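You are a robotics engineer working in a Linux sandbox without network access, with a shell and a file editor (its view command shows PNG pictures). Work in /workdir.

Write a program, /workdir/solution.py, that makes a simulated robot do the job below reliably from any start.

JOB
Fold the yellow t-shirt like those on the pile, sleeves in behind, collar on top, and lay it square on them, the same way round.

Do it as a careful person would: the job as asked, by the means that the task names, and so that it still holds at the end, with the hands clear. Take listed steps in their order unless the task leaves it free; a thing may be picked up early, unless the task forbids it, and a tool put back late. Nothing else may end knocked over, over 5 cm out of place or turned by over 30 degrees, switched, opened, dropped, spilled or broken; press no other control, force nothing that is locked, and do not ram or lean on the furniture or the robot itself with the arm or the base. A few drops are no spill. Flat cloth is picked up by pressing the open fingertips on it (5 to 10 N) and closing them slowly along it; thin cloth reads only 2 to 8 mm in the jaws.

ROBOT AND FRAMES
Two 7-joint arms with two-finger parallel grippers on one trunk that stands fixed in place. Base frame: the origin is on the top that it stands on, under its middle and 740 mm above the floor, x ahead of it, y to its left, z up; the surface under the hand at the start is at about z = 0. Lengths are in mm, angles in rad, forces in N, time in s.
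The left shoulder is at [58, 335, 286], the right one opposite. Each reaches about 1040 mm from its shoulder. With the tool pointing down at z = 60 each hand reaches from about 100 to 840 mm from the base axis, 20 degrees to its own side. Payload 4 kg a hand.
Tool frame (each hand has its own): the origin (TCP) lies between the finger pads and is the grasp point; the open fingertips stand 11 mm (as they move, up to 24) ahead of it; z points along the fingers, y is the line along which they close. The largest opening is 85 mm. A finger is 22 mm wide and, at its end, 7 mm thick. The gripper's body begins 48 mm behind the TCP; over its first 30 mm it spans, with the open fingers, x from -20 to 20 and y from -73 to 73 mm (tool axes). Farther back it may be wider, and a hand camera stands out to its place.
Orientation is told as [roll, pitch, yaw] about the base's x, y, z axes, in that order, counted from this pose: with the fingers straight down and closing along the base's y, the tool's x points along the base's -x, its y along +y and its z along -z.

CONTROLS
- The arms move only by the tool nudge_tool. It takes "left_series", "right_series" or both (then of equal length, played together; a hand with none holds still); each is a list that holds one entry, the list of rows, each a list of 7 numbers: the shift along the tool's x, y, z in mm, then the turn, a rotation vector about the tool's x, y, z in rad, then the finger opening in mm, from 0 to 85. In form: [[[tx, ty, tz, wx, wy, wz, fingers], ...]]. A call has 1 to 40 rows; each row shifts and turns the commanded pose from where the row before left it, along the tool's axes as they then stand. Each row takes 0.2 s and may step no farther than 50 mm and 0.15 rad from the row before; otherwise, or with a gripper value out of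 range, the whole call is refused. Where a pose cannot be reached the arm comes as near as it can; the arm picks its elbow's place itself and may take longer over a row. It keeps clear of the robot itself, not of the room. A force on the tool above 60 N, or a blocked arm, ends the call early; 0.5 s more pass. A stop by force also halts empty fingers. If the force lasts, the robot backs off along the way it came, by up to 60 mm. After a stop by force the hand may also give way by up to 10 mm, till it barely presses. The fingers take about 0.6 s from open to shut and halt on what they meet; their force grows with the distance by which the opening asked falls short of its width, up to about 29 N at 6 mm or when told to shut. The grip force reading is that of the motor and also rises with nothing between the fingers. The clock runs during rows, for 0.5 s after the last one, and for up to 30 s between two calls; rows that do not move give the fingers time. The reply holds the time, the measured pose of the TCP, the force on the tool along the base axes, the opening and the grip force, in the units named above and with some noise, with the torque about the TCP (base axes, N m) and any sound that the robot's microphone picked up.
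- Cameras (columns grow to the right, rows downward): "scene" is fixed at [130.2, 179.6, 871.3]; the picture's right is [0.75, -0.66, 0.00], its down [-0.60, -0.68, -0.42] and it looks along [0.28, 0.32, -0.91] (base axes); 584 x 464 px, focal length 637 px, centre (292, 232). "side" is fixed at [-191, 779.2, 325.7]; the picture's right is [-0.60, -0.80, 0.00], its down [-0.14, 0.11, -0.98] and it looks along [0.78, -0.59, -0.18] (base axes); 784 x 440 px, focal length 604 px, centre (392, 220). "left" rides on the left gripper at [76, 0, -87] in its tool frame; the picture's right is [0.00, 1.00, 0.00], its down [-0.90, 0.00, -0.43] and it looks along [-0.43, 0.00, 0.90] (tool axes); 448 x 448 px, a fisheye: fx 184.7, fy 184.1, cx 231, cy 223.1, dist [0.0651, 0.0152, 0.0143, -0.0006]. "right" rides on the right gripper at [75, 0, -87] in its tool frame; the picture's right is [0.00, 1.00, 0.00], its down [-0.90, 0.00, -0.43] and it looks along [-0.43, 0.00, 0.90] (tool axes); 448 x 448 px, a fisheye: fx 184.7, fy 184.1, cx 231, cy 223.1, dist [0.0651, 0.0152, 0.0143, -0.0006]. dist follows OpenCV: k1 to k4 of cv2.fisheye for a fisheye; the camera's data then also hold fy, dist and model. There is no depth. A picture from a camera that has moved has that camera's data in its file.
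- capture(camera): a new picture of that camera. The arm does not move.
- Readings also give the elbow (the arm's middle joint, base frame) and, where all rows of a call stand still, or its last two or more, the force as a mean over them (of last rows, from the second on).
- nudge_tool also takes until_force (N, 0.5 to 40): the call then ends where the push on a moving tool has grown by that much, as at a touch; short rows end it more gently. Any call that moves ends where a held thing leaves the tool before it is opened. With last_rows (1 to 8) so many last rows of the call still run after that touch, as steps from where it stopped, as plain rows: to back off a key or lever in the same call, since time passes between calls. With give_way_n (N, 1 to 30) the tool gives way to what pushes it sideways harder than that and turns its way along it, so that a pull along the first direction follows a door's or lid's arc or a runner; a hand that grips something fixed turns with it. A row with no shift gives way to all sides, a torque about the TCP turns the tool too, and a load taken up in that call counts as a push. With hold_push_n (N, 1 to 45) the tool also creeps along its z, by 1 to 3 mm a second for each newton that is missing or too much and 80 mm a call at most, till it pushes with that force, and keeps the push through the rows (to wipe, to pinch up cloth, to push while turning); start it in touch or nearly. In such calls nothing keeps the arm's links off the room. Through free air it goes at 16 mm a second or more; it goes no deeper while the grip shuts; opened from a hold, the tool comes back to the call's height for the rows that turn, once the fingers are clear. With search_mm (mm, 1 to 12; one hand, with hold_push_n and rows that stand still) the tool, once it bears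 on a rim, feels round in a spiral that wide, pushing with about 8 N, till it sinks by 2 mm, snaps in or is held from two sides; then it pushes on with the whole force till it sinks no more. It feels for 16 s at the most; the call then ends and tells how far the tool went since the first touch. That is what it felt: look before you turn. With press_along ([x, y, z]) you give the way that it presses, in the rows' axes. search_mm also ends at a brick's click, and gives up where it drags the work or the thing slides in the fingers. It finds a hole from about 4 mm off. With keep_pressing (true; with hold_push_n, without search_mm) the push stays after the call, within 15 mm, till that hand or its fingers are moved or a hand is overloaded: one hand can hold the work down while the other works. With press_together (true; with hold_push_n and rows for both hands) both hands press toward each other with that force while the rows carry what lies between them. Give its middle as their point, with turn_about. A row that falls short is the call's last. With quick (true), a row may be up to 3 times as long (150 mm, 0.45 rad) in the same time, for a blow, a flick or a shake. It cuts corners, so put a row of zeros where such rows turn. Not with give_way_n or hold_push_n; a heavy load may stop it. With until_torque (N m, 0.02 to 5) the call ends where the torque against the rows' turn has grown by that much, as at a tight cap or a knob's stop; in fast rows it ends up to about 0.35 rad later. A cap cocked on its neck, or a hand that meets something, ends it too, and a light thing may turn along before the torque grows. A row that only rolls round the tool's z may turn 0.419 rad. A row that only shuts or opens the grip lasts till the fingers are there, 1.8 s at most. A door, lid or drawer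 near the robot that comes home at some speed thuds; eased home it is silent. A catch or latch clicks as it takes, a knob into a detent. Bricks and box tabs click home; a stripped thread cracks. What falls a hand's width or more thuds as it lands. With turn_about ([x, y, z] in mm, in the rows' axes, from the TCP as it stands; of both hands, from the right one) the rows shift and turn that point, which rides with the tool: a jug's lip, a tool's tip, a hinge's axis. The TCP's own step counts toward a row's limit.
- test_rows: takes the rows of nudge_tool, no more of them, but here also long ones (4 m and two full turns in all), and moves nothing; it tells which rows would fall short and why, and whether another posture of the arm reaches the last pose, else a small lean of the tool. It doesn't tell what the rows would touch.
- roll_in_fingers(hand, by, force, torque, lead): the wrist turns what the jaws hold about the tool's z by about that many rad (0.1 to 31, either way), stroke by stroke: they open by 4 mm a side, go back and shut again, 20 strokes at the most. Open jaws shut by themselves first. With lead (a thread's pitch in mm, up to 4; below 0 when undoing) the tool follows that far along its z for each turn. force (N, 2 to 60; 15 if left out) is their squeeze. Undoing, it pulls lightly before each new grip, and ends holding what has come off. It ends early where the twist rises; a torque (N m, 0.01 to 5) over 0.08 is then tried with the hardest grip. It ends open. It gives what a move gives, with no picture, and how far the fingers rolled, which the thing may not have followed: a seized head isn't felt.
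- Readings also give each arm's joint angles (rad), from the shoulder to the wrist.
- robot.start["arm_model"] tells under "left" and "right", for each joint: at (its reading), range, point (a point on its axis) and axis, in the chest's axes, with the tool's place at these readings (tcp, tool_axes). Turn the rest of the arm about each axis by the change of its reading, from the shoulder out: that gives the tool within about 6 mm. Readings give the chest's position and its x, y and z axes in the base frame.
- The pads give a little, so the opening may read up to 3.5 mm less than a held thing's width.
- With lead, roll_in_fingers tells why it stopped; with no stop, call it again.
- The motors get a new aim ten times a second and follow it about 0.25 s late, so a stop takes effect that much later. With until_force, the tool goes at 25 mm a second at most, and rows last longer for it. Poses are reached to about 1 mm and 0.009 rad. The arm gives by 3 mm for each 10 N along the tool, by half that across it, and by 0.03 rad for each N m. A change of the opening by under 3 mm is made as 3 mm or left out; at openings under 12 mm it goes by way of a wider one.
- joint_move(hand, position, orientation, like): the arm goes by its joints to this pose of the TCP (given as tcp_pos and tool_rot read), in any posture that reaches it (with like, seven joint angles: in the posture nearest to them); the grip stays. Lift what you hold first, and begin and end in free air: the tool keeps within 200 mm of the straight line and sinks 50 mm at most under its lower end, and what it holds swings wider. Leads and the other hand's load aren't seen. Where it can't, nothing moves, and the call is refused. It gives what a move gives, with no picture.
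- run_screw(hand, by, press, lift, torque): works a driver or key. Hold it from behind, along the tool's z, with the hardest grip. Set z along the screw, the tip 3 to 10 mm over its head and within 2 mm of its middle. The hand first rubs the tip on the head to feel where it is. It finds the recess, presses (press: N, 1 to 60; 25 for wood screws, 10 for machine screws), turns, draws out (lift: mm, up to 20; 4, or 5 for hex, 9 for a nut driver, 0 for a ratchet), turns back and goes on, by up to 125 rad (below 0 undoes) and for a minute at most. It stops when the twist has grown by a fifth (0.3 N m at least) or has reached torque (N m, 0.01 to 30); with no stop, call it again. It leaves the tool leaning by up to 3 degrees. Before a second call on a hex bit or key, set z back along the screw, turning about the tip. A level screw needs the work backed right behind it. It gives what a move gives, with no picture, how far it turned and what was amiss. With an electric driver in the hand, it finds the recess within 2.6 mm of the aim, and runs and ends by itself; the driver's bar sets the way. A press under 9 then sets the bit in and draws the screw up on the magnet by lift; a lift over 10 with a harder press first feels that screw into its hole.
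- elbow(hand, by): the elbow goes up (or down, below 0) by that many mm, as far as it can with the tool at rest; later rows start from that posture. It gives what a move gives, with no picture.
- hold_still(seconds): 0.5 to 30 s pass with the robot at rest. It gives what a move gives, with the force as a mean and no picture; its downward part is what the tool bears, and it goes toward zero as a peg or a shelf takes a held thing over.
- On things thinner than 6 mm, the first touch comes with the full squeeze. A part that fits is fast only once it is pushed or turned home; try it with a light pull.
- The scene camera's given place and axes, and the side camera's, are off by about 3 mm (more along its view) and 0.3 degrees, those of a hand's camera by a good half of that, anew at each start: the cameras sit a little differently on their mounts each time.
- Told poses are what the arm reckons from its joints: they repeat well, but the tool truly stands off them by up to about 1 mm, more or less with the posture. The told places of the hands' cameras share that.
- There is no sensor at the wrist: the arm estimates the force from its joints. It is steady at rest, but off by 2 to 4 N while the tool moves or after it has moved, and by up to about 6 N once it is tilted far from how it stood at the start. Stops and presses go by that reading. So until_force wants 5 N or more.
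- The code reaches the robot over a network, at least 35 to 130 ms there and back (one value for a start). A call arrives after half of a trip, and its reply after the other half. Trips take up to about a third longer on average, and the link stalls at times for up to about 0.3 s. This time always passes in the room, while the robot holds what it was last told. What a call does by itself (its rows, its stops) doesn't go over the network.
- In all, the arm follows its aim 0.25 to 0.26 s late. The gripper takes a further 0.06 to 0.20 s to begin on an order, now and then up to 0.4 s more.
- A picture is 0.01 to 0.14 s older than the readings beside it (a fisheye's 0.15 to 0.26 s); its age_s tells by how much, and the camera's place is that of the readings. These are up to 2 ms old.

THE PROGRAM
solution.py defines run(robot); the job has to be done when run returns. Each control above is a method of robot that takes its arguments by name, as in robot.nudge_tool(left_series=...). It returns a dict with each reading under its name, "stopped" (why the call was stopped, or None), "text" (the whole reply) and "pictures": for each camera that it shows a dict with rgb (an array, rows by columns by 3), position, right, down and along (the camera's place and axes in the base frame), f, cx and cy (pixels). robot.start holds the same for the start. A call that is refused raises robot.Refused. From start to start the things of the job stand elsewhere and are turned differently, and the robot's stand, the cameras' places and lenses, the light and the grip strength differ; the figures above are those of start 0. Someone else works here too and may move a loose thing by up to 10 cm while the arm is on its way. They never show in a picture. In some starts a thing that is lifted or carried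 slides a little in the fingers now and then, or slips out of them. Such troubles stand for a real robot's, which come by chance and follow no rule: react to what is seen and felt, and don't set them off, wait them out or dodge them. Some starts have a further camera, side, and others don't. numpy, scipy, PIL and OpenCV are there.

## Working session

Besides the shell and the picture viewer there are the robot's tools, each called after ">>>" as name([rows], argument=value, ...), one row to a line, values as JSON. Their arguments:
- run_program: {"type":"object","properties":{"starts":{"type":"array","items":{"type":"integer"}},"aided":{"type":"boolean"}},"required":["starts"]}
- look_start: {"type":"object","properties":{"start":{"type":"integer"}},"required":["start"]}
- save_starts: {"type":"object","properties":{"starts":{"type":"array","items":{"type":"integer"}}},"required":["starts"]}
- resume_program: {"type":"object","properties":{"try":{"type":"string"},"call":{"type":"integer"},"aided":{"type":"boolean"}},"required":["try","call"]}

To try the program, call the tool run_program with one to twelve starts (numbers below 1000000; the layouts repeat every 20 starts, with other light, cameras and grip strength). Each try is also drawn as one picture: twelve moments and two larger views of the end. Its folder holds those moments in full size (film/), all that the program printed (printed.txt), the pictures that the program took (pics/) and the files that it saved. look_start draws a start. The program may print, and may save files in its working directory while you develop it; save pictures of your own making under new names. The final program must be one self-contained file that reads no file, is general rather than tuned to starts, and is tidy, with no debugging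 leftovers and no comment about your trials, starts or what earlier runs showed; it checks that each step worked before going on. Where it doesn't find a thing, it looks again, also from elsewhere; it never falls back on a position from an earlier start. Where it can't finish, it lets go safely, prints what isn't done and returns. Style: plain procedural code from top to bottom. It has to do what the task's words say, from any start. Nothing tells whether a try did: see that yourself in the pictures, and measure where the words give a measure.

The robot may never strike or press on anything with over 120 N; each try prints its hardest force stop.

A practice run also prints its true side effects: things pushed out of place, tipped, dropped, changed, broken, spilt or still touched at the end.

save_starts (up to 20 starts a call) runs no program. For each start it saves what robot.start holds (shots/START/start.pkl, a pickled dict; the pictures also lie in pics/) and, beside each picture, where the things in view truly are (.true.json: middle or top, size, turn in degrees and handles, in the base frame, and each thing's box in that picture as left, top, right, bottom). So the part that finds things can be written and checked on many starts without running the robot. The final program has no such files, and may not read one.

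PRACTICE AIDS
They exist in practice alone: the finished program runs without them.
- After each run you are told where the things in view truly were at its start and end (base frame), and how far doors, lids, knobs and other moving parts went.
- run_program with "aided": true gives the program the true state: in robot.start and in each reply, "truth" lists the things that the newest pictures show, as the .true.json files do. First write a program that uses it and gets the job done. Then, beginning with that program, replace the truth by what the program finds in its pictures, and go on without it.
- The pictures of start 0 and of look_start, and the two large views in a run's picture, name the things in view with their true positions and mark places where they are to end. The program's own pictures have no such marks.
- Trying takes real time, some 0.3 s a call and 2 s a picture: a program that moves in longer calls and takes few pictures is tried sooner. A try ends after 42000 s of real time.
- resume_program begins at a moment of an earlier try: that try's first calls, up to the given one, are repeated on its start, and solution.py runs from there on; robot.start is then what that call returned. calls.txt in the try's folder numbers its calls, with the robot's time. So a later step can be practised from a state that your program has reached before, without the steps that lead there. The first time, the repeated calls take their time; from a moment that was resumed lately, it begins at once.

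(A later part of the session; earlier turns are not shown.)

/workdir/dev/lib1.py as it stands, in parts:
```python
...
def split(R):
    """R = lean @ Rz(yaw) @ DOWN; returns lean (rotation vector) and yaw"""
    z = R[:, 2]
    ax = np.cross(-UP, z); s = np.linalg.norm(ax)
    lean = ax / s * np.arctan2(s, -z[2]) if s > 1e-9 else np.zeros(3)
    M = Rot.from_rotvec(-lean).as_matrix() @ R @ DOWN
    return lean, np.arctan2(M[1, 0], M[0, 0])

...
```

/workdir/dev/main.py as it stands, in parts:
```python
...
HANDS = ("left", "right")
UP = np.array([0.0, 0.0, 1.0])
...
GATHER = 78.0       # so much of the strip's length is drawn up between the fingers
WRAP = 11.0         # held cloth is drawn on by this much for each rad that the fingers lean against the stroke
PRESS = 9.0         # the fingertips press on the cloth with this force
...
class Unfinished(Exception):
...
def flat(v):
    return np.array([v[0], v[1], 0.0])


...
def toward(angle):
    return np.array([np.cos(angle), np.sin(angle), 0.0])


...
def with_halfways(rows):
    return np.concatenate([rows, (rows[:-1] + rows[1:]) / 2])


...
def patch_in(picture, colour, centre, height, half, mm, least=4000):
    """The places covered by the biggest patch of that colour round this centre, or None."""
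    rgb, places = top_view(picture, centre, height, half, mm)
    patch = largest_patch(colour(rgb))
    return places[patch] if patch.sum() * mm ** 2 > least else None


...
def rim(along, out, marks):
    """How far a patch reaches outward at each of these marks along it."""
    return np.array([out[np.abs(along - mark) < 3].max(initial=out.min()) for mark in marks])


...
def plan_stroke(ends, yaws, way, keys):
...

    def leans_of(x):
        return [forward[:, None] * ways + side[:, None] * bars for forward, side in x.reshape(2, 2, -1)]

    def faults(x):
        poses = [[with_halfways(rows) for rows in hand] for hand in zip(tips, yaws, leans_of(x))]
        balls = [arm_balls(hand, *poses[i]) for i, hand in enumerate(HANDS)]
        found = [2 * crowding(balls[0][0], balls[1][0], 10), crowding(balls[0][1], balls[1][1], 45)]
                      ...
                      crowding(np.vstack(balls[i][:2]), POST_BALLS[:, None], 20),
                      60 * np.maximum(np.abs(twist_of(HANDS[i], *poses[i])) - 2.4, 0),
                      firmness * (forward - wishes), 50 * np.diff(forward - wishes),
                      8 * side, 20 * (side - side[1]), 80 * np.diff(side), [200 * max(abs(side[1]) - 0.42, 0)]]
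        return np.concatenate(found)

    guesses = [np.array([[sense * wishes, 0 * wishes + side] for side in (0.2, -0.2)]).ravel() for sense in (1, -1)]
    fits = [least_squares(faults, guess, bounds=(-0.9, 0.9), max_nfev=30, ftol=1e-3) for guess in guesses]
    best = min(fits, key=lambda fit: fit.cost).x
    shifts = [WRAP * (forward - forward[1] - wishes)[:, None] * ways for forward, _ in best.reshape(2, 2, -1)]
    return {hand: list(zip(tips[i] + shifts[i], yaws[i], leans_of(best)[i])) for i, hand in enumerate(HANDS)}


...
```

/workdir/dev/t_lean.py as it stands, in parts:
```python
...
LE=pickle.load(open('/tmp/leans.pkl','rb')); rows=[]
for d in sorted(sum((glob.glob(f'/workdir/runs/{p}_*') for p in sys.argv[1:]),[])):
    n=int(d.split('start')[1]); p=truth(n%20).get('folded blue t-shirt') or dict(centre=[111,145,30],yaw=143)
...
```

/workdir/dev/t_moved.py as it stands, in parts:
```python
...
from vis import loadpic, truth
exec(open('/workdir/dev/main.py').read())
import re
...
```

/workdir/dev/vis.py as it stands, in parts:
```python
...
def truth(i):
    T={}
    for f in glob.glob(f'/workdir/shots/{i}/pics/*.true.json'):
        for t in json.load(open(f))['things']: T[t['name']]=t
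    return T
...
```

```bash
cd /workdir; python - <<'E'
s=open('dev/main.py').read()
old='''    def leans_of(x):
        return [forward[:, None] * ways + side[:, None] * bars for forward, side in x.reshape(2, 2, -1)]

    def faults(x):
        poses = [[with_halfways(rows) for rows in hand] for hand in zip(tips, yaws, leans_of(x))]
'''
new='''    def poses_of(x):
        return [(tips[i] + WRAP * (forward - forward[1] - wishes[:, None]) * ways, yaws[i], forward * ways + side * bars)
                for i, (forward, side) in enumerate(x.reshape(2, 2, -1, 1))]

    def faults(x):
        poses = [[with_halfways(rows) for rows in hand] for hand in poses_of(x)]
'''
new='''    def poses_of(x):
        return [(tip + WRAP * (forward - forward[1] - wishes[:, None]) * ways, yaw, forward * ways + side * bars)
                for tip, yaw, (forward, side) in zip(tips, yaws, x.reshape(2, 2, -1, 1))]

    def faults(x):
        poses = [[with_halfways(rows) for rows in hand] for hand in poses_of(x)]
'''
assert old in s; s=s.replace(old,new)
old='''    best = min(fits, key=lambda fit: fit.cost).x
    shifts = [WRAP * (forward - forward[1] - wishes)[:, None] * ways for forward, _ in best.reshape(2, 2, -1)]
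    return {hand: list(zip(tips[i] + shifts[i], yaws[i], leans_of(best)[i])) for i, hand in enumerate(HANDS)}
'''
new='''    best = min(fits, key=lambda fit: fit.cost)
    return {hand: list(zip(*poses)) for hand, poses in zip(HANDS, poses_of(best.x))}
'''
assert old in s; s=s.replace(old,new)
s=s.replace("WRAP = 11.0         # held cloth is drawn on by this much for each rad that the fingers lean against the stroke","DRAG = 11.0         # held cloth is drawn on by this much for each rad that the wrist leans against the stroke").replace("WRAP *","DRAG *")
open('dev/main.py','w').write(s)
E
diff dev/main.py dev/old/main_023.py; awk 'length>120' dev/main.py; time python dev/t_all.py
```

```text
36d35
< DRAG = 11.0         # held cloth is drawn on by this much for each rad that the wrist leans against the stroke
545,547c544,545
<     def poses_of(x):
<         return [(tip + DRAG * (forward - forward[1] - wishes[:, None]) * ways, yaw, forward * ways + side * bars)
<                 for tip, yaw, (forward, side) in zip(tips, yaws, x.reshape(2, 2, -1, 1))]
---
>     def leans_of(x):
>         return [forward[:, None] * ways + side[:, None] * bars for forward, side in x.reshape(2, 2, -1)]
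550c548
<         poses = [[with_halfways(rows) for rows in hand] for hand in poses_of(x)]
---
>         poses = [[with_halfways(rows) for rows in hand] for hand in zip(tips, yaws, leans_of(x))]
565,566c563,564
<     best = min(fits, key=lambda fit: fit.cost)
<     return {hand: list(zip(*poses)) for hand, poses in zip(HANDS, poses_of(best.x))}
---
>     leans = leans_of(min(fits, key=lambda fit: fit.cost).x)
>     return {hand: list(zip(tips[i], yaws[i], leans[i])) for i, hand in enumerate(HANDS)}
 0  8.3s hands  10 arms  44 | pinch 0.42 hang fw -0.15 sd 0.42 end fw -0.21 sd 0.52 reach  19 post 243 dl 0.12 db 0.12 | pinch 0.17 hang fw -0.09 sd 0.17 end fw -0.04 sd 0.17 reach  83 post  20 dl 0.17 db 0.16
 1 10.4s hands  10 arms  67 | pinch 0.27 hang fw -0.20 sd 0.25 end fw -0.38 sd 0.19 reach  19 post 174 dl 0.11 db 0.15 | pinch 0.31 hang fw -0.05 sd 0.29 end fw  0.04 sd 0.23 reach 109 post  19 dl 0.13 db 0.24
 2  7.4s hands  10 arms  84 | pinch 0.27 hang fw -0.18 sd 0.26 end fw -0.38 sd 0.17 reach  19 post 167 dl 0.09 db 0.16 | pinch 0.31 hang fw -0.06 sd 0.30 end fw  0.07 sd 0.23 reach 118 post  19 dl 0.13 db 0.24
 3  5.7s hands  10 arms  87 | pinch 0.28 hang fw  0.04 sd 0.27 end fw  0.39 sd 0.28 reach  20 post 216 dl 0.15 db 0.16 | pinch 0.30 hang fw -0.03 sd 0.30 end fw  0.31 sd 0.30 reach 112 post  68 dl 0.15 db 0.22
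 4 10.4s hands  10 arms  49 | pinch 0.37 hang fw -0.02 sd 0.37 end fw  0.38 sd 0.37 reach  24 post 207 dl 0.15 db 0.18 | pinch 0.22 hang fw  0.08 sd 0.20 end fw  0.28 sd 0.20 reach  20 post  20 dl 0.15 db 0.13
 5  8.5s hands  10 arms  45 | pinch 0.29 hang fw  0.01 sd 0.28 end fw  0.33 sd 0.29 reach  20 post 238 dl 0.15 db 0.18 | pinch 0.29 hang fw -0.06 sd 0.29 end fw  0.18 sd 0.29 reach  73 post  27 dl 0.14 db 0.10
 6  5.6s hands  10 arms  61 | pinch 0.27 hang fw  0.00 sd 0.27 end fw  0.35 sd 0.28 reach  31 post 150 dl 0.15 db 0.26 | pinch 0.31 hang fw -0.01 sd 0.31 end fw  0.34 sd 0.31 reach  45 post  69 dl 0.15 db 0.30
 7  7.0s hands  10 arms  66 | pinch 0.42 hang fw -0.17 sd 0.41 end fw -0.25 sd 0.43 reach  19 post 167 dl 0.11 db 0.16 | pinch 0.16 hang fw -0.04 sd 0.15 end fw  0.07 sd 0.04 reach  93 post  19 dl 0.13 db 0.21
 8  5.9s hands  10 arms  44 | pinch 0.34 hang fw -0.01 sd 0.33 end fw  0.27 sd 0.40 reach  19 post 226 dl 0.15 db 0.18 | pinch 0.24 hang fw -0.09 sd 0.24 end fw -0.02 sd 0.26 reach 112 post  20 dl 0.14 db 0.12
 9  8.1s hands  10 arms  70 | pinch 0.42 hang fw -0.20 sd 0.40 end fw -0.35 sd 0.42 reach  19 post 189 dl 0.11 db 0.14 | pinch 0.17 hang fw -0.05 sd 0.15 end fw  0.07 sd 0.05 reach  90 post  19 dl 0.14 db 0.20
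10 10.2s hands  10 arms  45 | pinch 0.43 hang fw -0.19 sd 0.42 end fw -0.32 sd 0.45 reach  19 post 170 dl 0.11 db 0.19 | pinch 0.16 hang fw -0.06 sd 0.14 end fw  0.01 sd 0.01 reach  67 post  19 dl 0.13 db 0.17
11 12.5s hands  10 arms  55 | pinch 0.43 hang fw  0.00 sd 0.45 end fw  0.32 sd 0.46 reach  68 post 117 dl 0.14 db 0.24 | pinch 0.16 hang fw  0.06 sd 0.13 end fw  0.50 sd 0.09 reach  18 post  51 dl 0.16 db 0.34
12  8.5s hands  10 arms  45 | pinch 0.35 hang fw -0.02 sd 0.35 end fw  0.25 sd 0.38 reach  19 post 214 dl 0.14 db 0.18 | pinch 0.23 hang fw -0.04 sd 0.23 end fw  0.20 sd 0.21 reach  94 post  20 dl 0.14 db 0.12
13 10.5s hands  10 arms  60 | pinch 0.33 hang fw -0.00 sd 0.33 end fw  0.31 sd 0.34 reach  93 post 174 dl 0.15 db 0.20 | pinch 0.25 hang fw  0.05 sd 0.25 end fw  0.47 sd 0.22 reach  20 post  78 dl 0.16 db 0.31
14  7.1s hands  10 arms  80 | pinch 0.31 hang fw -0.01 sd 0.30 end fw  0.34 sd 0.28 reach 116 post  70 dl 0.15 db 0.30 | pinch 0.27 hang fw  0.09 sd 0.28 end fw -0.58 sd 0.18 reach  18 post  18 dl 0.18 db 0.51
15 10.0s hands  10 arms  61 | pinch 0.30 hang fw  0.00 sd 0.30 end fw  0.35 sd 0.31 reach  34 post 170 dl 0.15 db 0.23 | pinch 0.28 hang fw  0.00 sd 0.28 end fw  0.35 sd 0.28 reach  20 post  25 dl 0.15 db 0.24
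16  8.7s hands  10 arms  52 | pinch 0.27 hang fw -0.22 sd 0.25 end fw -0.41 sd 0.17 reach  19 post 163 dl 0.11 db 0.17 | pinch 0.31 hang fw -0.06 sd 0.29 end fw  0.00 sd 0.21 reach  95 post  19 dl 0.13 db 0.25
17  9.9s hands  10 arms  80 | pinch 0.12 hang fw -0.17 sd 0.10 end fw -0.15 sd 0.02 reach  19 post 126 dl 0.12 db 0.18 | pinch 0.43 hang fw  0.01 sd 0.40 end fw  0.24 sd 0.39 reach  35 post  18 dl 0.14 db 0.23
18  5.9s hands  10 arms  78 | pinch 0.29 hang fw  0.03 sd 0.29 end fw  0.39 sd 0.29 reach 109 post 238 dl 0.15 db 0.15 | pinch 0.29 hang fw -0.04 sd 0.29 end fw  0.26 sd 0.27 reach  20 post  41 dl 0.15 db 0.12
19  5.8s hands  10 arms  67 | pinch 0.34 hang fw -0.18 sd 0.32 end fw -0.26 sd 0.33 reach  19 post 236 dl 0.12 db 0.08 | pinch 0.24 hang fw -0.02 sd 0.22 end fw  0.21 sd 0.18 reach 108 post  19 dl 0.14 db 0.20
real	1m25.527s
user	2m46.974s
sys	0m0.155s
```

```bash
cd /workdir; cp dev/main.py solution.py; cp dev/main.py dev/old/main_025.py; md5sum solution.py
```

```text
3a574825742d057b27618c57b31378a3  solution.py
```

>>> run_program(starts=[400,401,402,407,409,410,414,416,417,419,422,436])

```text
start 400: the program ran to its end; ended at 171 s after 89 calls; force stops 0; side effects: none; picture: runs/025_start400/film.png
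truly, at the start (base frame, mm): yellow t-shirt middle [484.0, 409.0, 2.0], its own corners (two of the hem, then the upper outer ends) [[426.0, 627.0, 2.0], [258.0, 417.0, 4.0], [422.0, 191.0, 3.0], [683.0, 517.0, 3.0]], the middle of its top edge [610.0, 308.0, 2.0], 100% lying open; folded blue t-shirt middle [147.0, 190.0, 30.0], turned -140.0 degrees; folded green t-shirt middle [152.0, 183.0, 10.0], turned -143.0 degrees
truly, at the end (base frame, mm): yellow t-shirt middle [139.0, 199.0, 53.0], its own corners (two of the hem, then the upper outer ends) [[214.0, 166.0, 48.0], [163.0, 119.0, 48.0], [197.0, 208.0, 52.0], [127.0, 152.0, 55.0]], the middle of its top edge [199.0, 128.0, 42.0], 28% lying open; folded blue t-shirt middle [147.0, 190.0, 30.0], turned -140.0 degrees; folded green t-shirt middle [152.0, 183.0, 10.0], turned -143.0 degrees
The t-shirt lies folded on the pile; its edges are within 7 mm of the pile's.

start 401: the program ran to its end; ended at 163 s after 90 calls; force stops 0; side effects: none; picture: runs/025_start401/film.png
truly, at the start (base frame, mm): yellow t-shirt middle [390.0, 419.0, 2.0], its own corners (two of the hem, then the upper outer ends) [[319.0, 634.0, 2.0], [164.0, 414.0, 4.0], [342.0, 198.0, 3.0], [582.0, 540.0, 3.0]], the middle of its top edge [522.0, 327.0, 2.0], 100% lying open; folded blue t-shirt middle [155.0, 129.0, 30.0], turned -116.0 degrees; folded green t-shirt middle [168.0, 133.0, 10.0], turned -119.0 degrees
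truly, at the end (base frame, mm): yellow t-shirt middle [145.0, 130.0, 53.0], its own corners (two of the hem, then the upper outer ends) [[229.0, 163.0, 46.0], [206.0, 86.0, 49.0], [201.0, 153.0, 46.0], [158.0, 80.0, 55.0]], the middle of its top edge [225.0, 82.0, 42.0], 30% lying open; folded blue t-shirt middle [155.0, 129.0, 30.0], turned -116.0 degrees; folded green t-shirt middle [168.0, 133.0, 10.0], turned -119.0 degrees
The t-shirt lies folded on the pile; its edges are within 6 mm of the pile's.

start 402: the program ran to its end; ended at 166 s after 90 calls; force stops 0; side effects: none; picture: runs/025_start402/film.png
truly, at the start (base frame, mm): yellow t-shirt middle [367.0, 437.0, 2.0], its own corners (two of the hem, then the upper outer ends) [[364.0, 663.0, 2.0], [150.0, 501.0, 4.0], [254.0, 241.0, 3.0], [587.0, 493.0, 3.0]], the middle of its top edge [464.0, 309.0, 2.0], 100% lying open; folded blue t-shirt middle [160.0, 120.0, 30.0], turned -112.0 degrees; folded green t-shirt middle [172.0, 124.0, 10.0], turned -114.0 degrees
truly, at the end (base frame, mm): yellow t-shirt middle [154.0, 122.0, 53.0], its own corners (two of the hem, then the upper outer ends) [[238.0, 142.0, 46.0], [204.0, 69.0, 51.0], [199.0, 106.0, 46.0], [169.0, 80.0, 54.0]], the middle of its top edge [240.0, 90.0, 42.0], 29% lying open; folded blue t-shirt middle [160.0, 120.0, 30.0], turned -112.0 degrees; folded green t-shirt middle [172.0, 124.0, 10.0], turned -114.0 degrees
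The t-shirt lies folded on the pile; its edges are within 7 mm of the pile's.

start 407: the program ran to its end; ended at 167 s after 88 calls; force stops 0; side effects: none; picture: runs/025_start407/film.png
truly, at the start (base frame, mm): yellow t-shirt middle [390.0, 462.0, 2.0], its own corners (two of the hem, then the upper outer ends) [[324.0, 679.0, 2.0], [164.0, 463.0, 4.0], [335.0, 242.0, 3.0], [585.0, 578.0, 3.0]], the middle of its top edge [519.0, 366.0, 2.0], 100% lying open; folded blue t-shirt middle [137.0, 107.0, 30.0], turned -136.0 degrees; folded green t-shirt middle [144.0, 102.0, 10.0], turned -138.0 degrees
truly, at the end (base frame, mm): yellow t-shirt middle [127.0, 109.0, 53.0], its own corners (two of the hem, then the upper outer ends) [[219.0, 101.0, 52.0], [150.0, 39.0, 47.0], [161.0, 74.0, 45.0], [135.0, 67.0, 56.0]], the middle of its top edge [191.0, 41.0, 42.0], 30% lying open; folded blue t-shirt middle [137.0, 107.0, 30.0], turned -136.0 degrees; folded green t-shirt middle [144.0, 102.0, 10.0], turned -138.0 degrees
The t-shirt lies folded on the pile; its edges are within 5 mm of the pile's.

start 409: the program ran to its end; ended at 171 s after 90 calls; force stops 0; side effects: none; picture: runs/025_start409/film.png
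truly, at the start (base frame, mm): yellow t-shirt middle [396.0, 449.0, 2.0], its own corners (two of the hem, then the upper outer ends) [[309.0, 658.0, 2.0], [170.0, 427.0, 4.0], [363.0, 224.0, 3.0], [578.0, 583.0, 3.0]], the middle of its top edge [534.0, 366.0, 2.0], 100% lying open; folded blue t-shirt middle [141.0, 140.0, 30.0], turned -130.0 degrees; folded green t-shirt middle [152.0, 138.0, 10.0], turned -133.0 degrees
truly, at the end (base frame, mm): yellow t-shirt middle [131.0, 137.0, 53.0], its own corners (two of the hem, then the upper outer ends) [[216.0, 140.0, 50.0], [174.0, 78.0, 53.0], [188.0, 143.0, 54.0], [164.0, 97.0, 57.0]], the middle of its top edge [192.0, 67.0, 42.0], 31% lying open; folded blue t-shirt middle [141.0, 140.0, 30.0], turned -130.0 degrees; folded green t-shirt middle [152.0, 138.0, 10.0], turned -133.0 degrees
The t-shirt lies folded on the pile; its edges are within 9 mm of the pile's.

start 410: the program ran to its end; ended at 168 s after 91 calls; force stops 0; side effects: none; picture: runs/025_start410/film.png
truly, at the start (base frame, mm): yellow t-shirt middle [398.0, 374.0, 2.0], its own corners (two of the hem, then the upper outer ends) [[434.0, 597.0, 2.0], [195.0, 473.0, 4.0], [253.0, 199.0, 3.0], [624.0, 393.0, 3.0]], the middle of its top edge [473.0, 231.0, 2.0], 100% lying open; folded blue t-shirt middle [108.0, 130.0, 30.0], turned -142.0 degrees; folded green t-shirt middle [112.0, 122.0, 10.0], turned -144.0 degrees
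truly, at the end (base frame, mm): yellow t-shirt middle [102.0, 135.0, 55.0], its own corners (two of the hem, then the upper outer ends) [[155.0, 92.0, 51.0], [123.0, 62.0, 50.0], [135.0, 107.0, 46.0], [95.0, 84.0, 56.0]], the middle of its top edge [162.0, 66.0, 42.0], 28% lying open; folded blue t-shirt middle [108.0, 130.0, 30.0], turned -142.0 degrees; folded green t-shirt middle [112.0, 122.0, 10.0], turned -144.0 degrees
The t-shirt lies folded on the pile; its edges are within 6 mm of the pile's.

start 414: the program ran to its end; ended at 173 s after 87 calls; force stops 0; side effects: none; picture: runs/025_start414/film.png
truly, at the start (base frame, mm): yellow t-shirt middle [303.0, -176.0, 2.0], its own corners (two of the hem, then the upper outer ends) [[529.0, -178.0, 2.0], [371.0, 40.0, 4.0], [109.0, -58.0, 3.0], [354.0, -397.0, 3.0]], the middle of its top edge [172.0, -270.0, 2.0], 100% lying open
truly, at the end (base frame, mm): yellow t-shirt middle [117.0, 149.0, 52.0], its own corners (two of the hem, then the upper outer ends) [[115.0, 62.0, 49.0], [52.0, 109.0, 49.0], [103.0, 93.0, 50.0], [79.0, 125.0, 55.0]], the middle of its top edge [67.0, 75.0, 42.0], 31% lying open; folded blue t-shirt middle [111.0, 145.0, 30.0], turned 143.0 degrees; folded green t-shirt middle [111.0, 132.0, 10.0], turned 141.0 degrees
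The t-shirt lies folded on the pile; its edges are within 11 mm of the pile's.

start 416: the program ran to its end; ended at 170 s after 91 calls; force stops 0; side effects: none; picture: runs/025_start416/film.png
truly, at the start (base frame, mm): yellow t-shirt middle [353.0, 476.0, 2.0], its own corners (two of the hem, then the upper outer ends) [[313.0, 699.0, 2.0], [128.0, 503.0, 4.0], [273.0, 264.0, 3.0], [560.0, 568.0, 3.0]], the middle of its top edge [470.0, 366.0, 2.0], 100% lying open; folded blue t-shirt middle [141.0, 123.0, 30.0], turned -116.0 degrees; folded green t-shirt middle [154.0, 127.0, 10.0], turned -119.0 degrees
truly, at the end (base frame, mm): yellow t-shirt middle [131.0, 127.0, 53.0], its own corners (two of the hem, then the upper outer ends) [[204.0, 128.0, 52.0], [177.0, 50.0, 45.0], [170.0, 107.0, 45.0], [145.0, 83.0, 55.0]], the middle of its top edge [216.0, 90.0, 42.0], 30% lying open; folded blue t-shirt middle [141.0, 123.0, 30.0], turned -116.0 degrees; folded green t-shirt middle [154.0, 127.0, 10.0], turned -119.0 degrees
The t-shirt lies folded on the pile; its edges are within 5 mm of the pile's.

start 417: the program ran to its end; ended at 171 s after 92 calls; force stops 0; side effects: none; picture: runs/025_start417/film.png
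truly, at the start (base frame, mm): yellow t-shirt middle [411.0, 402.0, 2.0], its own corners (two of the hem, then the upper outer ends) [[401.0, 628.0, 2.0], [192.0, 458.0, 4.0], [304.0, 202.0, 3.0], [629.0, 465.0, 3.0]], the middle of its top edge [512.0, 277.0, 2.0], 100% lying open; folded blue t-shirt middle [184.0, 82.0, 30.0], turned -99.0 degrees; folded green t-shirt middle [190.0, 85.0, 10.0], turned -102.0 degrees
truly, at the end (base frame, mm): yellow t-shirt middle [177.0, 87.0, 54.0], its own corners (two of the hem, then the upper outer ends) [[254.0, 125.0, 53.0], [244.0, 36.0, 49.0], [219.0, 78.0, 45.0], [216.0, 49.0, 54.0]], the middle of its top edge [267.0, 69.0, 42.0], 30% lying open; folded blue t-shirt middle [184.0, 82.0, 30.0], turned -99.0 degrees; folded green t-shirt middle [190.0, 85.0, 10.0], turned -102.0 degrees
The t-shirt lies folded on the pile; its edges are within 6 mm of the pile's.

start 419: the program ran to its end; ended at 162 s after 90 calls; force stops 0; side effects: none; picture: runs/025_start419/film.png
truly, at the start (base frame, mm): yellow t-shirt middle [432.0, 446.0, 2.0], its own corners (two of the hem, then the upper outer ends) [[391.0, 669.0, 2.0], [207.0, 473.0, 4.0], [353.0, 234.0, 3.0], [639.0, 539.0, 3.0]], the middle of its top edge [549.0, 336.0, 2.0], 100% lying open; folded blue t-shirt middle [199.0, 165.0, 30.0], turned -119.0 degrees; folded green t-shirt middle [213.0, 168.0, 10.0], turned -122.0 degrees
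truly, at the end (base frame, mm): yellow t-shirt middle [194.0, 170.0, 54.0], its own corners (two of the hem, then the upper outer ends) [[288.0, 186.0, 44.0], [240.0, 119.0, 52.0], [246.0, 181.0, 45.0], [206.0, 117.0, 66.0]], the middle of its top edge [273.0, 119.0, 41.0], 30% lying open; folded blue t-shirt middle [199.0, 165.0, 30.0], turned -119.0 degrees; folded green t-shirt middle [213.0, 168.0, 10.0], turned -122.0 degrees
The t-shirt lies folded on the pile; its edges are within 9 mm of the pile's.

start 422: the program ran to its end; ended at 157 s after 90 calls; force stops 0; side effects: none; picture: runs/025_start422/film.png
truly, at the start (base frame, mm): yellow t-shirt middle [367.0, 437.0, 2.0], its own corners (two of the hem, then the upper outer ends) [[364.0, 663.0, 2.0], [150.0, 501.0, 4.0], [254.0, 241.0, 3.0], [587.0, 493.0, 3.0]], the middle of its top edge [464.0, 309.0, 2.0], 100% lying open; folded blue t-shirt middle [160.0, 120.0, 30.0], turned -112.0 degrees; folded green t-shirt middle [172.0, 124.0, 10.0], turned -114.0 degrees
truly, at the end (base frame, mm): yellow t-shirt middle [153.0, 127.0, 53.0], its own corners (two of the hem, then the upper outer ends) [[244.0, 155.0, 48.0], [211.0, 59.0, 54.0], [204.0, 123.0, 46.0], [159.0, 86.0, 64.0]], the middle of its top edge [235.0, 93.0, 46.0], 28% lying open; folded blue t-shirt middle [160.0, 120.0, 30.0], turned -112.0 degrees; folded green t-shirt middle [172.0, 124.0, 10.0], turned -114.0 degrees
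The t-shirt lies folded on the pile; its edges are within 9 mm of the pile's.

start 436: the program ran to its end; ended at 167 s after 89 calls; force stops 0; side effects: none; picture: runs/025_start436/film.png
truly, at the start (base frame, mm): yellow t-shirt middle [353.0, 476.0, 2.0], its own corners (two of the hem, then the upper outer ends) [[313.0, 699.0, 2.0], [128.0, 503.0, 4.0], [273.0, 264.0, 3.0], [560.0, 568.0, 3.0]], the middle of its top edge [470.0, 366.0, 2.0], 100% lying open; folded blue t-shirt middle [141.0, 123.0, 30.0], turned -116.0 degrees; folded green t-shirt middle [154.0, 127.0, 10.0], turned -119.0 degrees
truly, at the end (base frame, mm): yellow t-shirt middle [132.0, 129.0, 52.0], its own corners (two of the hem, then the upper outer ends) [[213.0, 142.0, 47.0], [187.0, 80.0, 48.0], [183.0, 164.0, 54.0], [140.0, 80.0, 53.0]], the middle of its top edge [217.0, 88.0, 42.0], 28% lying open; folded blue t-shirt middle [141.0, 123.0, 30.0], turned -116.0 degrees; folded green t-shirt middle [154.0, 127.0, 10.0], turned -119.0 degrees
The t-shirt lies folded on the pile; its edges are within 8 mm of the pile's.
```

```bash
cd /workdir; md5sum solution.py dev/main.py; python dev/final.py f25.png $(ls runs | grep '^025_')
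```

```text
3a574825742d057b27618c57b31378a3  solution.py
3a574825742d057b27618c57b31378a3  dev/main.py
025_start400 L+1 R-6 T-0 B+11  158x189 f0.89 a2
025_start401 L+8 R+4 T+5 B+3  174x185 f0.83 a2
025_start402 L+4 R-7 T+4 B+1  160x183 f0.90 a1
025_start407 L+3 R+6 T+9 B-0  173x187 f0.87 a4
025_start409 L-1 R+12 T+6 B-0  174x183 f0.87 a0
025_start410 L-2 R+2 T+7 B-0  163x184 f0.89 a0
025_start414 L+16 R+4 T+5 B+2  183x185 f0.82 a3
025_start416 L+6 R-1 T+2 B+0  169x180 f0.89 a2
025_start417 L+12 R-6 T+6 B+3  169x187 f0.88 a1
025_start419 L+9 R-4 T+11 B-2  167x188 f0.88 a-3
025_start422 L+10 R-7 T+5 B+2  166x184 f0.87 a1
025_start436 L+1 R-9 T+2 B+7  155x187 f0.89 a1
```

View /workdir/pics/f25.png

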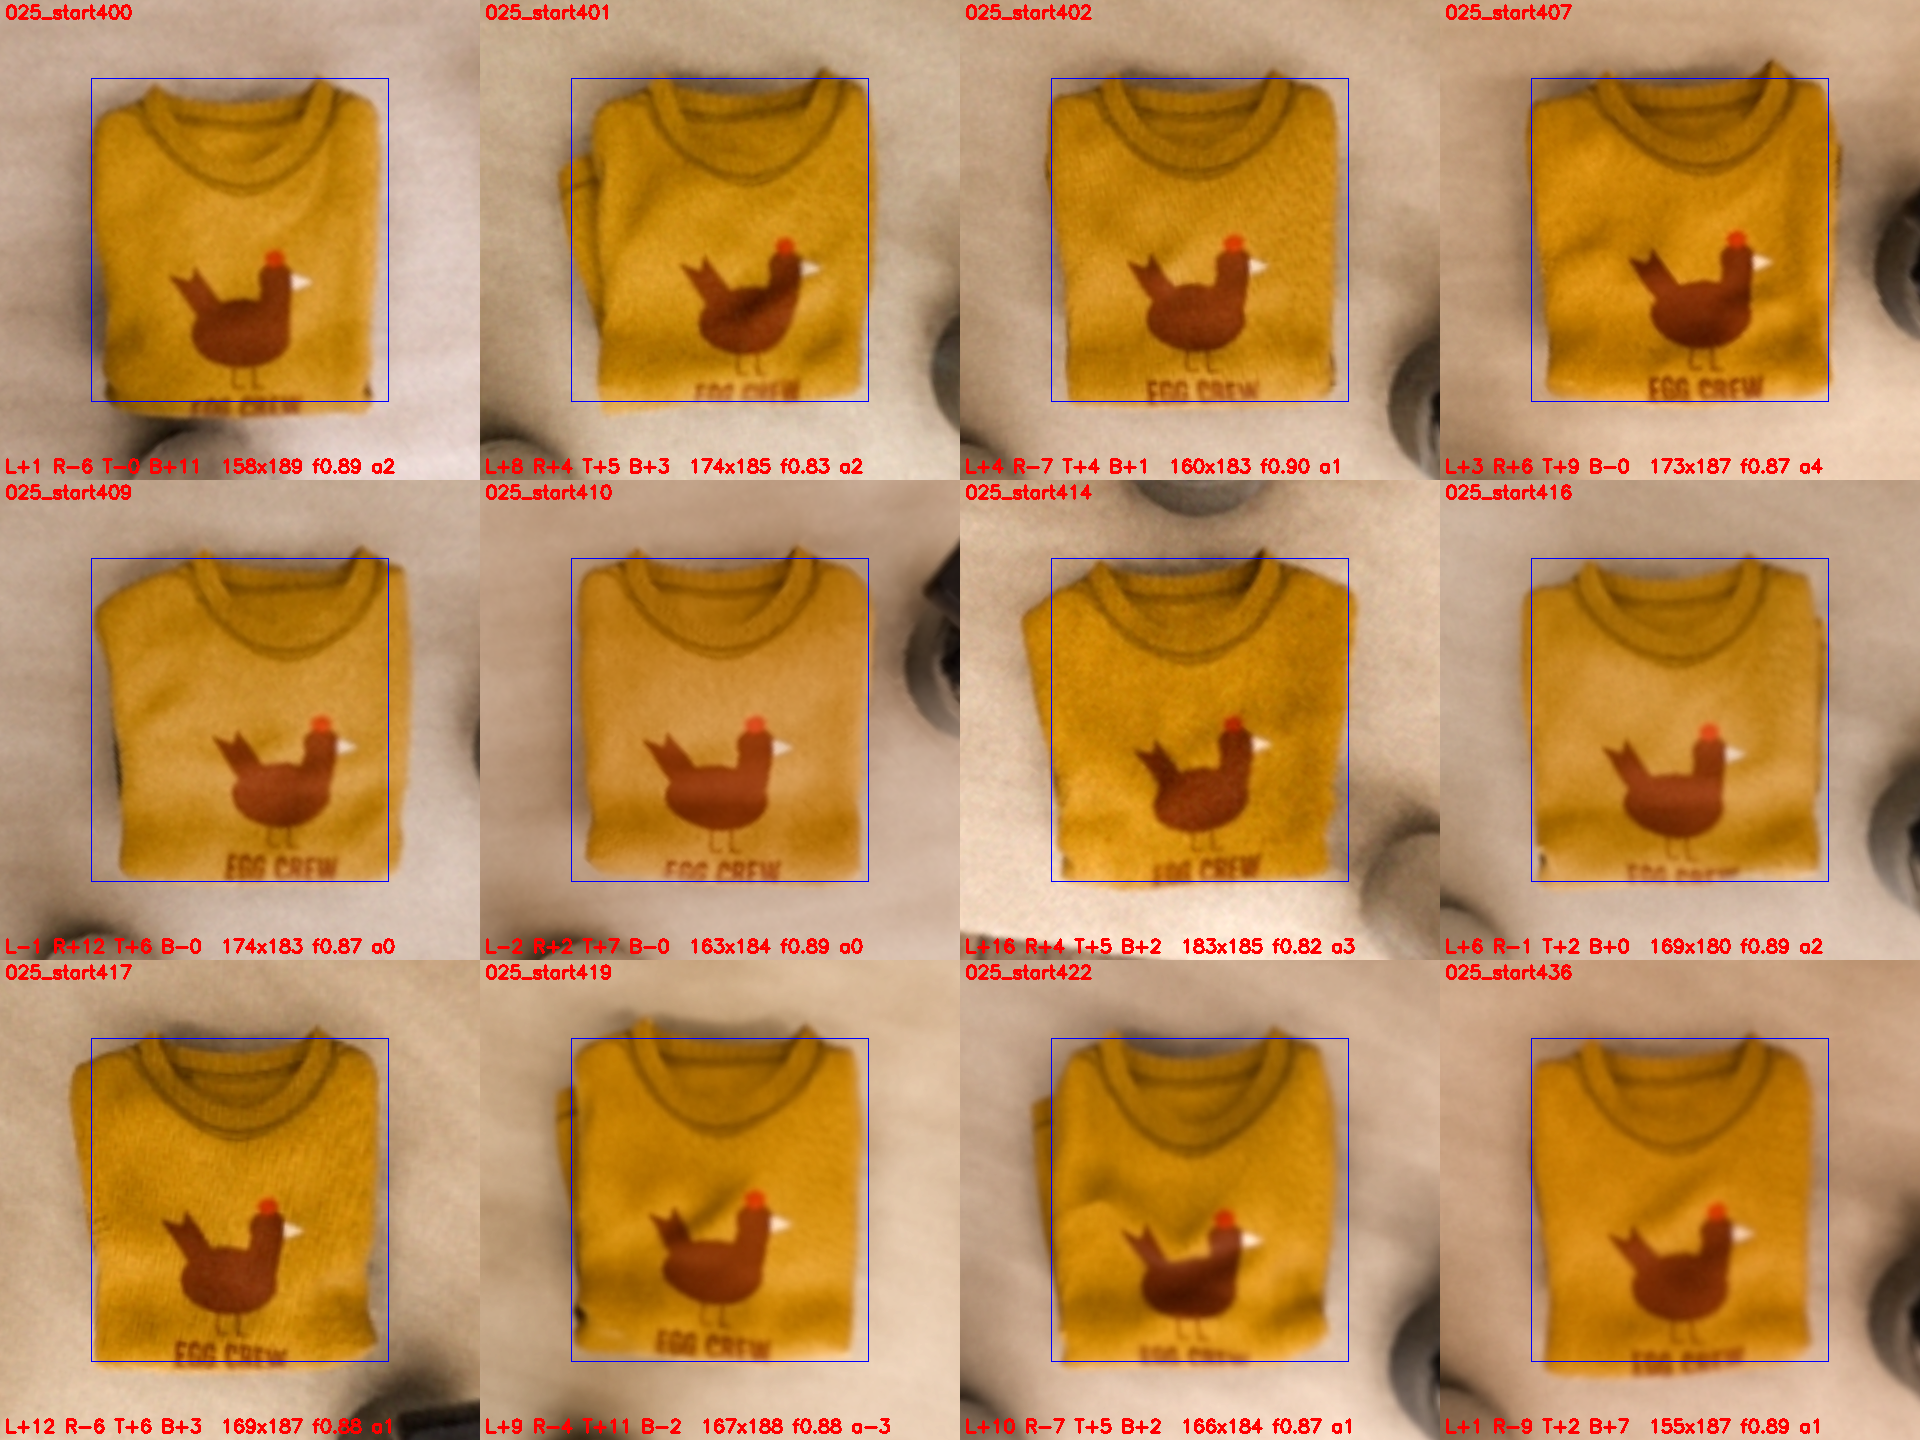

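```bash
cd /workdir; cat dev/t_neat.py; echo ------; cat dev/true_outline.py | head -40; echo ------; ls dev/old; ls runs | cut -d_ -f1 | uniq -c | tr '\n' ' '
```

```text
import sys, glob, os, re, cv2, numpy as np
sys.path.insert(0,'/workdir/dev')
from vis import loadpic
import main as b
for d in sorted(glob.glob('runs/01[45]_*')+glob.glob('runs/02[0-9]_*')):
    if not os.path.exists(d+'/log.txt'): continue
    log=open(d+'/log.txt').read()
    if '# misfit' not in log and '# inspect' not in log: continue
    m=re.findall(r'# (?:look_at|glimpse)_pile middle \[(.*?)\] dir (\S+) size (\S+) (\S+) top (\S+)',log)[-1]
    c=b.flat(np.array(m[0].split(),float)); up=b.toward(np.radians(float(m[1])+90)); r=np.cross(up,b.UP); top=float(m[4])
    best=None
    for f in sorted(glob.glob(d+'/pics/*_[lr]*.png'))[-7:]:
        p=loadpic(f); dd=np.linalg.norm(b.flat(p['position'])-c)
        if p['position'][2]>300 and (best is None or dd<best[0]-2): best=(dd,p)
    p=best[1]
    P=b.patch_in(p,b.yellow_cells,c,top+10,260,1.0)
    if P is None: print(d,'none'); continue
    x,y=(P-c)@r,(P-c)@up
    fill=len(P)/np.ptp(x)/np.ptp(y)
    laid=b.measure_pile(P,top+10)
    marks=np.arange(-60,61,2.); tops=b.rim(x,y,marks)
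    marks=np.arange(-25,26,2.); dent=[b.rim(x,y,(k-42,k,k+42))@(0.5,-1,0.5) for k in marks]
    mn=[min(b.rim(x,y,(k-42,k+42)))-b.rim(x,y,(k,))[0] for k in marks]
    print(d[5:],'off %3.0f'%best[0],'fill %.2f'%fill,'notch %.0f at %.0f'%(max(mn),marks[np.argmax(mn)]),'pile-like',None if laid is None else '%.0f'%np.degrees(b.wrap(b.heading(laid['up'])-b.heading(up))),re.findall(r'# (?:misfit|inspect) (.*)',log)[-1])
------
import sys, glob, json, os, re, cv2, numpy as np
sys.path.insert(0,'/workdir/dev')
from vis import loadpic, truth, ortho
import main as b
# usage: true_outline.py out run... : outline from the views above two opposite corners, in the true pile's frame
def pile_of(n):
    p=truth(n%20).get('folded blue t-shirt')
    if p is None: return np.array([111,145,0.]), np.radians(143+90)
    return b.flat(p['centre']), np.radians(p['yaw']+90)
ims=[]
for run in sys.argv[2:]:
    n=int(run.split('start')[1]); c,a=pile_of(n); up=b.toward(a); r=np.cross(up,b.UP)
    fs=sorted(glob.glob(f'/workdir/runs/{run}/pics/*_[lr]*.png'))[-5:-2] if run[:3]=='015' or run[:3]=='020' else sorted(glob.glob(f'/workdir/runs/{run}/pics/*_[lr]*.png'))[-3:]
    K=0.55; N=480; px=lambda x,y:(int(N/2+x/K),int(N/2-y/K))
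    views=[ortho(loadpic(f),c,r,-up,N,N,K,z=54) for f in fs]
    ms=[b.largest_patch(b.yellow_cells(cv2.GaussianBlur(v.astype(np.float32),(0,0),1.2))) for v in views]
    pts=[((np.nonzero(m)[1]-N/2)*K,(N/2-np.nonzero(m)[0])*K) for m in ms]
    marks=[-70,-35,0,35,62]
    L=b.rim(pts[0][1],-pts[0][0],marks); R=b.rim(pts[1][1],pts[1][0],marks)
    Lm,Rm=-pts[0][0].min(),pts[1][0].max(); T=pts[0][1].max(); B=-pts[1][1].min()
    log=open(f'/workdir/runs/{run}/log.txt').read()
    par=' '.join(re.findall(r'# (?:TAPER|PAR) (.*)',log))
    tz=''
    ts=[l for l in log.split('\n') if l.startswith('T ')]
    if ts:
        for t in json.loads(ts[-1][2:]):
            if t['name'].startswith('yellow'):
                f=lambda p:[int(round((np.array(p)-c)@r)),int(round((np.array(p)-c)@up))]
                tz='top %d mid %s neck %s own %s'%(t['top_z'],f(t['centre']),f(t['neck']),[f(p) for p in t['own_corners']])
    print(run[-8:],par,'L',L.round().astype(int),'R',R.round().astype(int),'| L%+.0f R%+.0f T%+.0f B%+.0f %.0fx%.0f'%(Lm-81.5,Rm-81.5,T-89,B-89,Lm+Rm,T+B),tz)
    yy,xx=np.mgrid[:N,:N]
    rgb=np.where((xx+yy<N)[...,None],views[0],views[1]); m=ms[0]
    im=np.clip(rgb[:,:,::-1]*(200/max(np.percentile(views[0][...,0][m],70),1)),0,255).astype(np.uint8).copy()
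    cv2.rectangle(im,px(-81.5,89),px(81.5,-89),(255,0,0),1)
    cv2.putText(im,run+' '+par,(5,18),0,0.6,(0,0,255),2); ims.append(im)
while len(ims)%4 and len(ims)>4: ims.append(ims[0]*0)
cv2.imwrite('/workdir/pics/'+sys.argv[1],np.vstack([np.hstack(ims[i:i+4]) for i in range(0,len(ims),4)]))
------
base.py
main_011.py
main_013.py
main_014.py
main_020.py
main_021.py
main_023.py
main_025.py
steps.py
wrap.py
      1 002       1 003       3 004       4 005       1 006       1 007       6 008       1 009      12 011      12 012      12 013      12 014      12 015       1 016       1 017       1 018       1 019      12 020      12 021      12 022      12 023      12 024      12 025 
```

```bash
cd /workdir; cat > dev/stick.py <<'E'
import sys,os,glob; sys.path.insert(0,'/workdir/dev')
import numpy as np
from vis import loadpic, truth
exec(open('/workdir/dev/main.py').read())
rows=[]
for d in sorted(sum((glob.glob(f'/workdir/runs/{p}_*') for p in sys.argv[1:]),[])):
    n=int(d.split('start')[1]); p=truth(n%20).get('folded blue t-shirt') or dict(centre=[111,145,30],yaw=143)
    c=flat(p['centre']); up=toward(np.radians(p['yaw']+90)); r=np.cross(up,UP)
    pic=min((q for q in map(loadpic,sorted(glob.glob(d+'/pics/*_[lr]*.png'))[-7:]) if q['position'][2]>300),key=lambda q:np.linalg.norm(flat(q['position'])-c))
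    P=patch_in(pic,yellow_cells,c,52,200,1.0); x,y=(P-c)@r,(P-c)@up
    marks=np.arange(y.min()+12,y.max()-25,3.0)
    L,R=rim(y,-x,marks),rim(y,x,marks)
    out=[(e.max()-np.median(e),marks[np.argmax(e)]) for e in (L,R)]
    rows.append((out[0][0],out[1][0],np.median(L),np.median(R),L.max(),R.max()))
    print(os.path.basename(d),'A' if truth(n%20)['yellow t-shirt']['centre'][1]>0 else 'B','stick L %4.1f (y %3.0f) R %4.1f (y %3.0f)'%(*out[0],*out[1]),'median L %.0f R %.0f'%(np.median(L),np.median(R)),' L prof',L[::9].round().astype(int),'R',R[::9].round().astype(int))
A=np.array(rows); print(A.mean(0).round(1),A.std(0).round(1),'over 15:',(A[:,:2].max(1)>15).sum(),'over 12:',(A[:,:2].max(1)>12).sum(),'of',len(A))
E
python dev/stick.py 023 024 025
```

```text
023_start300 A stick L 10.2 (y  51) R  3.0 (y -78) median L 77 R 68  L prof [71 75 73 78 84 87] R [68 68 68 68 70 69]
023_start301 A stick L  8.3 (y  49) R  2.3 (y  40) median L 82 R 77  L prof [73 76 78 85 89 91] R [72 74 76 78 79 79]
023_start302 A stick L  9.9 (y  48) R  2.4 (y  51) median L 85 R 75  L prof [75 77 82 87 93 95] R [67 71 74 75 77 77]
023_start303 B stick L  5.7 (y  57) R  3.3 (y  48) median L 77 R 75  L prof [72 74 76 78 81 83] R [75 74 75 75 77 78]
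023_start304 B stick L  5.5 (y  29) R  3.8 (y  50) median L 76 R 72  L prof [74 73 74 77 81 79] R [67 69 71 73 75 76]
023_start305 A stick L  7.0 (y  44) R  1.8 (y  56) median L 80 R 81  L prof [73 76 78 82 86 86] R [78 76 79 81 82 83]
023_start306 B stick L  9.3 (y  43) R  1.1 (y  37) median L 79 R 70  L prof [73 73 76 81 87 86] R [70 69 69 71 71 70]
023_start307 A stick L  8.0 (y  41) R  1.2 (y  -7) median L 76 R 73  L prof [72 70 73 78 82 79] R [71 73 73 74 73 73]
023_start308 A stick L  2.5 (y  23) R  3.1 (y  29) median L 78 R 76  L prof [78 74 75 78 80 80] R [77 72 74 75 78 78]
023_start309 A stick L  8.4 (y  42) R  3.7 (y  33) median L 79 R 77  L prof [73 72 74 79 84 87] R [64 71 74 77 79 80]
023_start310 A stick L  5.1 (y  52) R  5.6 (y  55) median L 73 R 75  L prof [68 70 71 74 76 78] R [74 73 74 76 78 80]
023_start311 B stick L 11.4 (y  53) R  3.5 (y  53) median L 76 R 80  L prof [72 73 73 78 84 84] R [69 71 78 82 83 83]
024_start312 A stick L  6.8 (y  52) R  4.8 (y  43) median L 74 R 82  L prof [71 72 73 76 78 81] R [76 78 81 83 86 87]
024_start313 B stick L  9.7 (y  58) R  3.1 (y  37) median L 79 R 70  L prof [73 73 76 81 86 89] R [69 67 68 70 72 72]
024_start314 B stick L  8.9 (y  56) R  6.3 (y  44) median L 76 R 83  L prof [74 73 74 78 82 85] R [79 79 80 84 88 88]
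024_start315 B stick L  4.7 (y  53) R  1.6 (y  35) median L 79 R 67  L prof [74 74 77 80 83 83] R [64 65 66 66 68 67]
024_start316 A stick L 11.1 (y  30) R  1.2 (y  -9) median L 81 R 79  L prof [75 73 76 82 88 92] R [74 78 78 80 80 80]
024_start317 A stick L  8.0 (y  41) R  2.3 (y  56) median L 86 R 71  L prof [79 82 86 90 93 85] R [69 69 70 71 72 73]
024_start318 B stick L  4.7 (y  43) R  5.8 (y  55) median L 76 R 72  L prof [74 72 73 77 80 80] R [63 67 69 73 76 77]
024_start319 A stick L 13.6 (y  51) R  1.4 (y -72) median L 81 R 72  L prof [75 73 76 83 91 94] R [70 71 71 72 73 71]
024_start322 A stick L  8.4 (y  50) R  4.0 (y -67) median L 93 R 67  L prof [ 84  82  89  96 100 101] R [68 69 67 67 66 61]
024_start324 B stick L  6.0 (y  52) R 11.1 (y  46) median L 83 R 68  L prof [78 80 81 85 88 89] R [67 65 66 70 76 70]
024_start331 B stick L  4.3 (y  48) R  1.3 (y  30) median L 76 R 76  L prof [75 73 72 74 77 79] R [69 71 74 76 77 76]
024_start334 B stick L  7.3 (y  16) R  4.3 (y  43) median L 85 R 83  L prof [73 74 82 90 90 85] R [75 78 81 84 86 86]
025_start400 A stick L  4.1 (y  18) R  2.5 (y  39) median L 78 R 73  L prof [73 75 75 79 82 82] R [70 70 70 73 74 75]
025_start401 A stick L 13.8 (y  29) R  1.6 (y  35) median L 74 R 83  L prof [67 66 74 84 88 71] R [75 77 82 84 84 83]
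025_start402 A stick L  7.4 (y  36) R  1.0 (y  27) median L 77 R 74  L prof [73 73 75 79 83 83] R [72 71 73 74 75 74]
025_start407 A stick L  5.6 (y  56) R  4.7 (y  41) median L 79 R 83  L prof [72 73 75 80 83 84] R [81 81 82 84 86 85]
025_start409 A stick L 10.2 (y  50) R  1.9 (y  38) median L 70 R 91  L prof [66 66 68 71 75 79] R [87 87 90 92 92 91]
025_start410 A stick L  2.7 (y  53) R  7.0 (y  56) median L 77 R 77  L prof [73 72 75 78 78 79] R [76 75 76 78 81 84]
025_start414 B stick L 10.9 (y  51) R  7.2 (y  60) median L 86 R 77  L prof [74 77 82 89 93 97] R [70 73 75 79 81 84]
025_start416 A stick L  3.5 (y  28) R  3.5 (y  31) median L 84 R 77  L prof [76 81 82 86 87 87] R [75 73 77 77 80 75]
025_start417 A stick L  8.6 (y  55) R  1.6 (y  49) median L 84 R 73  L prof [79 79 80 85 89 93] R [73 70 72 74 75 75]
025_start419 A stick L  8.6 (y  48) R  2.7 (y  33) median L 81 R 74  L prof [79 78 80 84 89 88] R [71 72 74 74 77 75]
025_start422 A stick L  5.8 (y  45) R  2.3 (y  12) median L 86 R 72  L prof [74 78 84 88 90 88] R [65 67 71 73 74 72]
025_start436 A stick L  5.1 (y  22) R  2.2 (y  22) median L 77 R 70  L prof [74 72 74 78 82 82] R [65 68 69 70 72 72]
[ 7.5  3.3 79.5 75.3 87.  78.7] [2.8 2.1 4.5 5.3 5.5 5.7] over 15: 0 over 12: 2 of 36
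```

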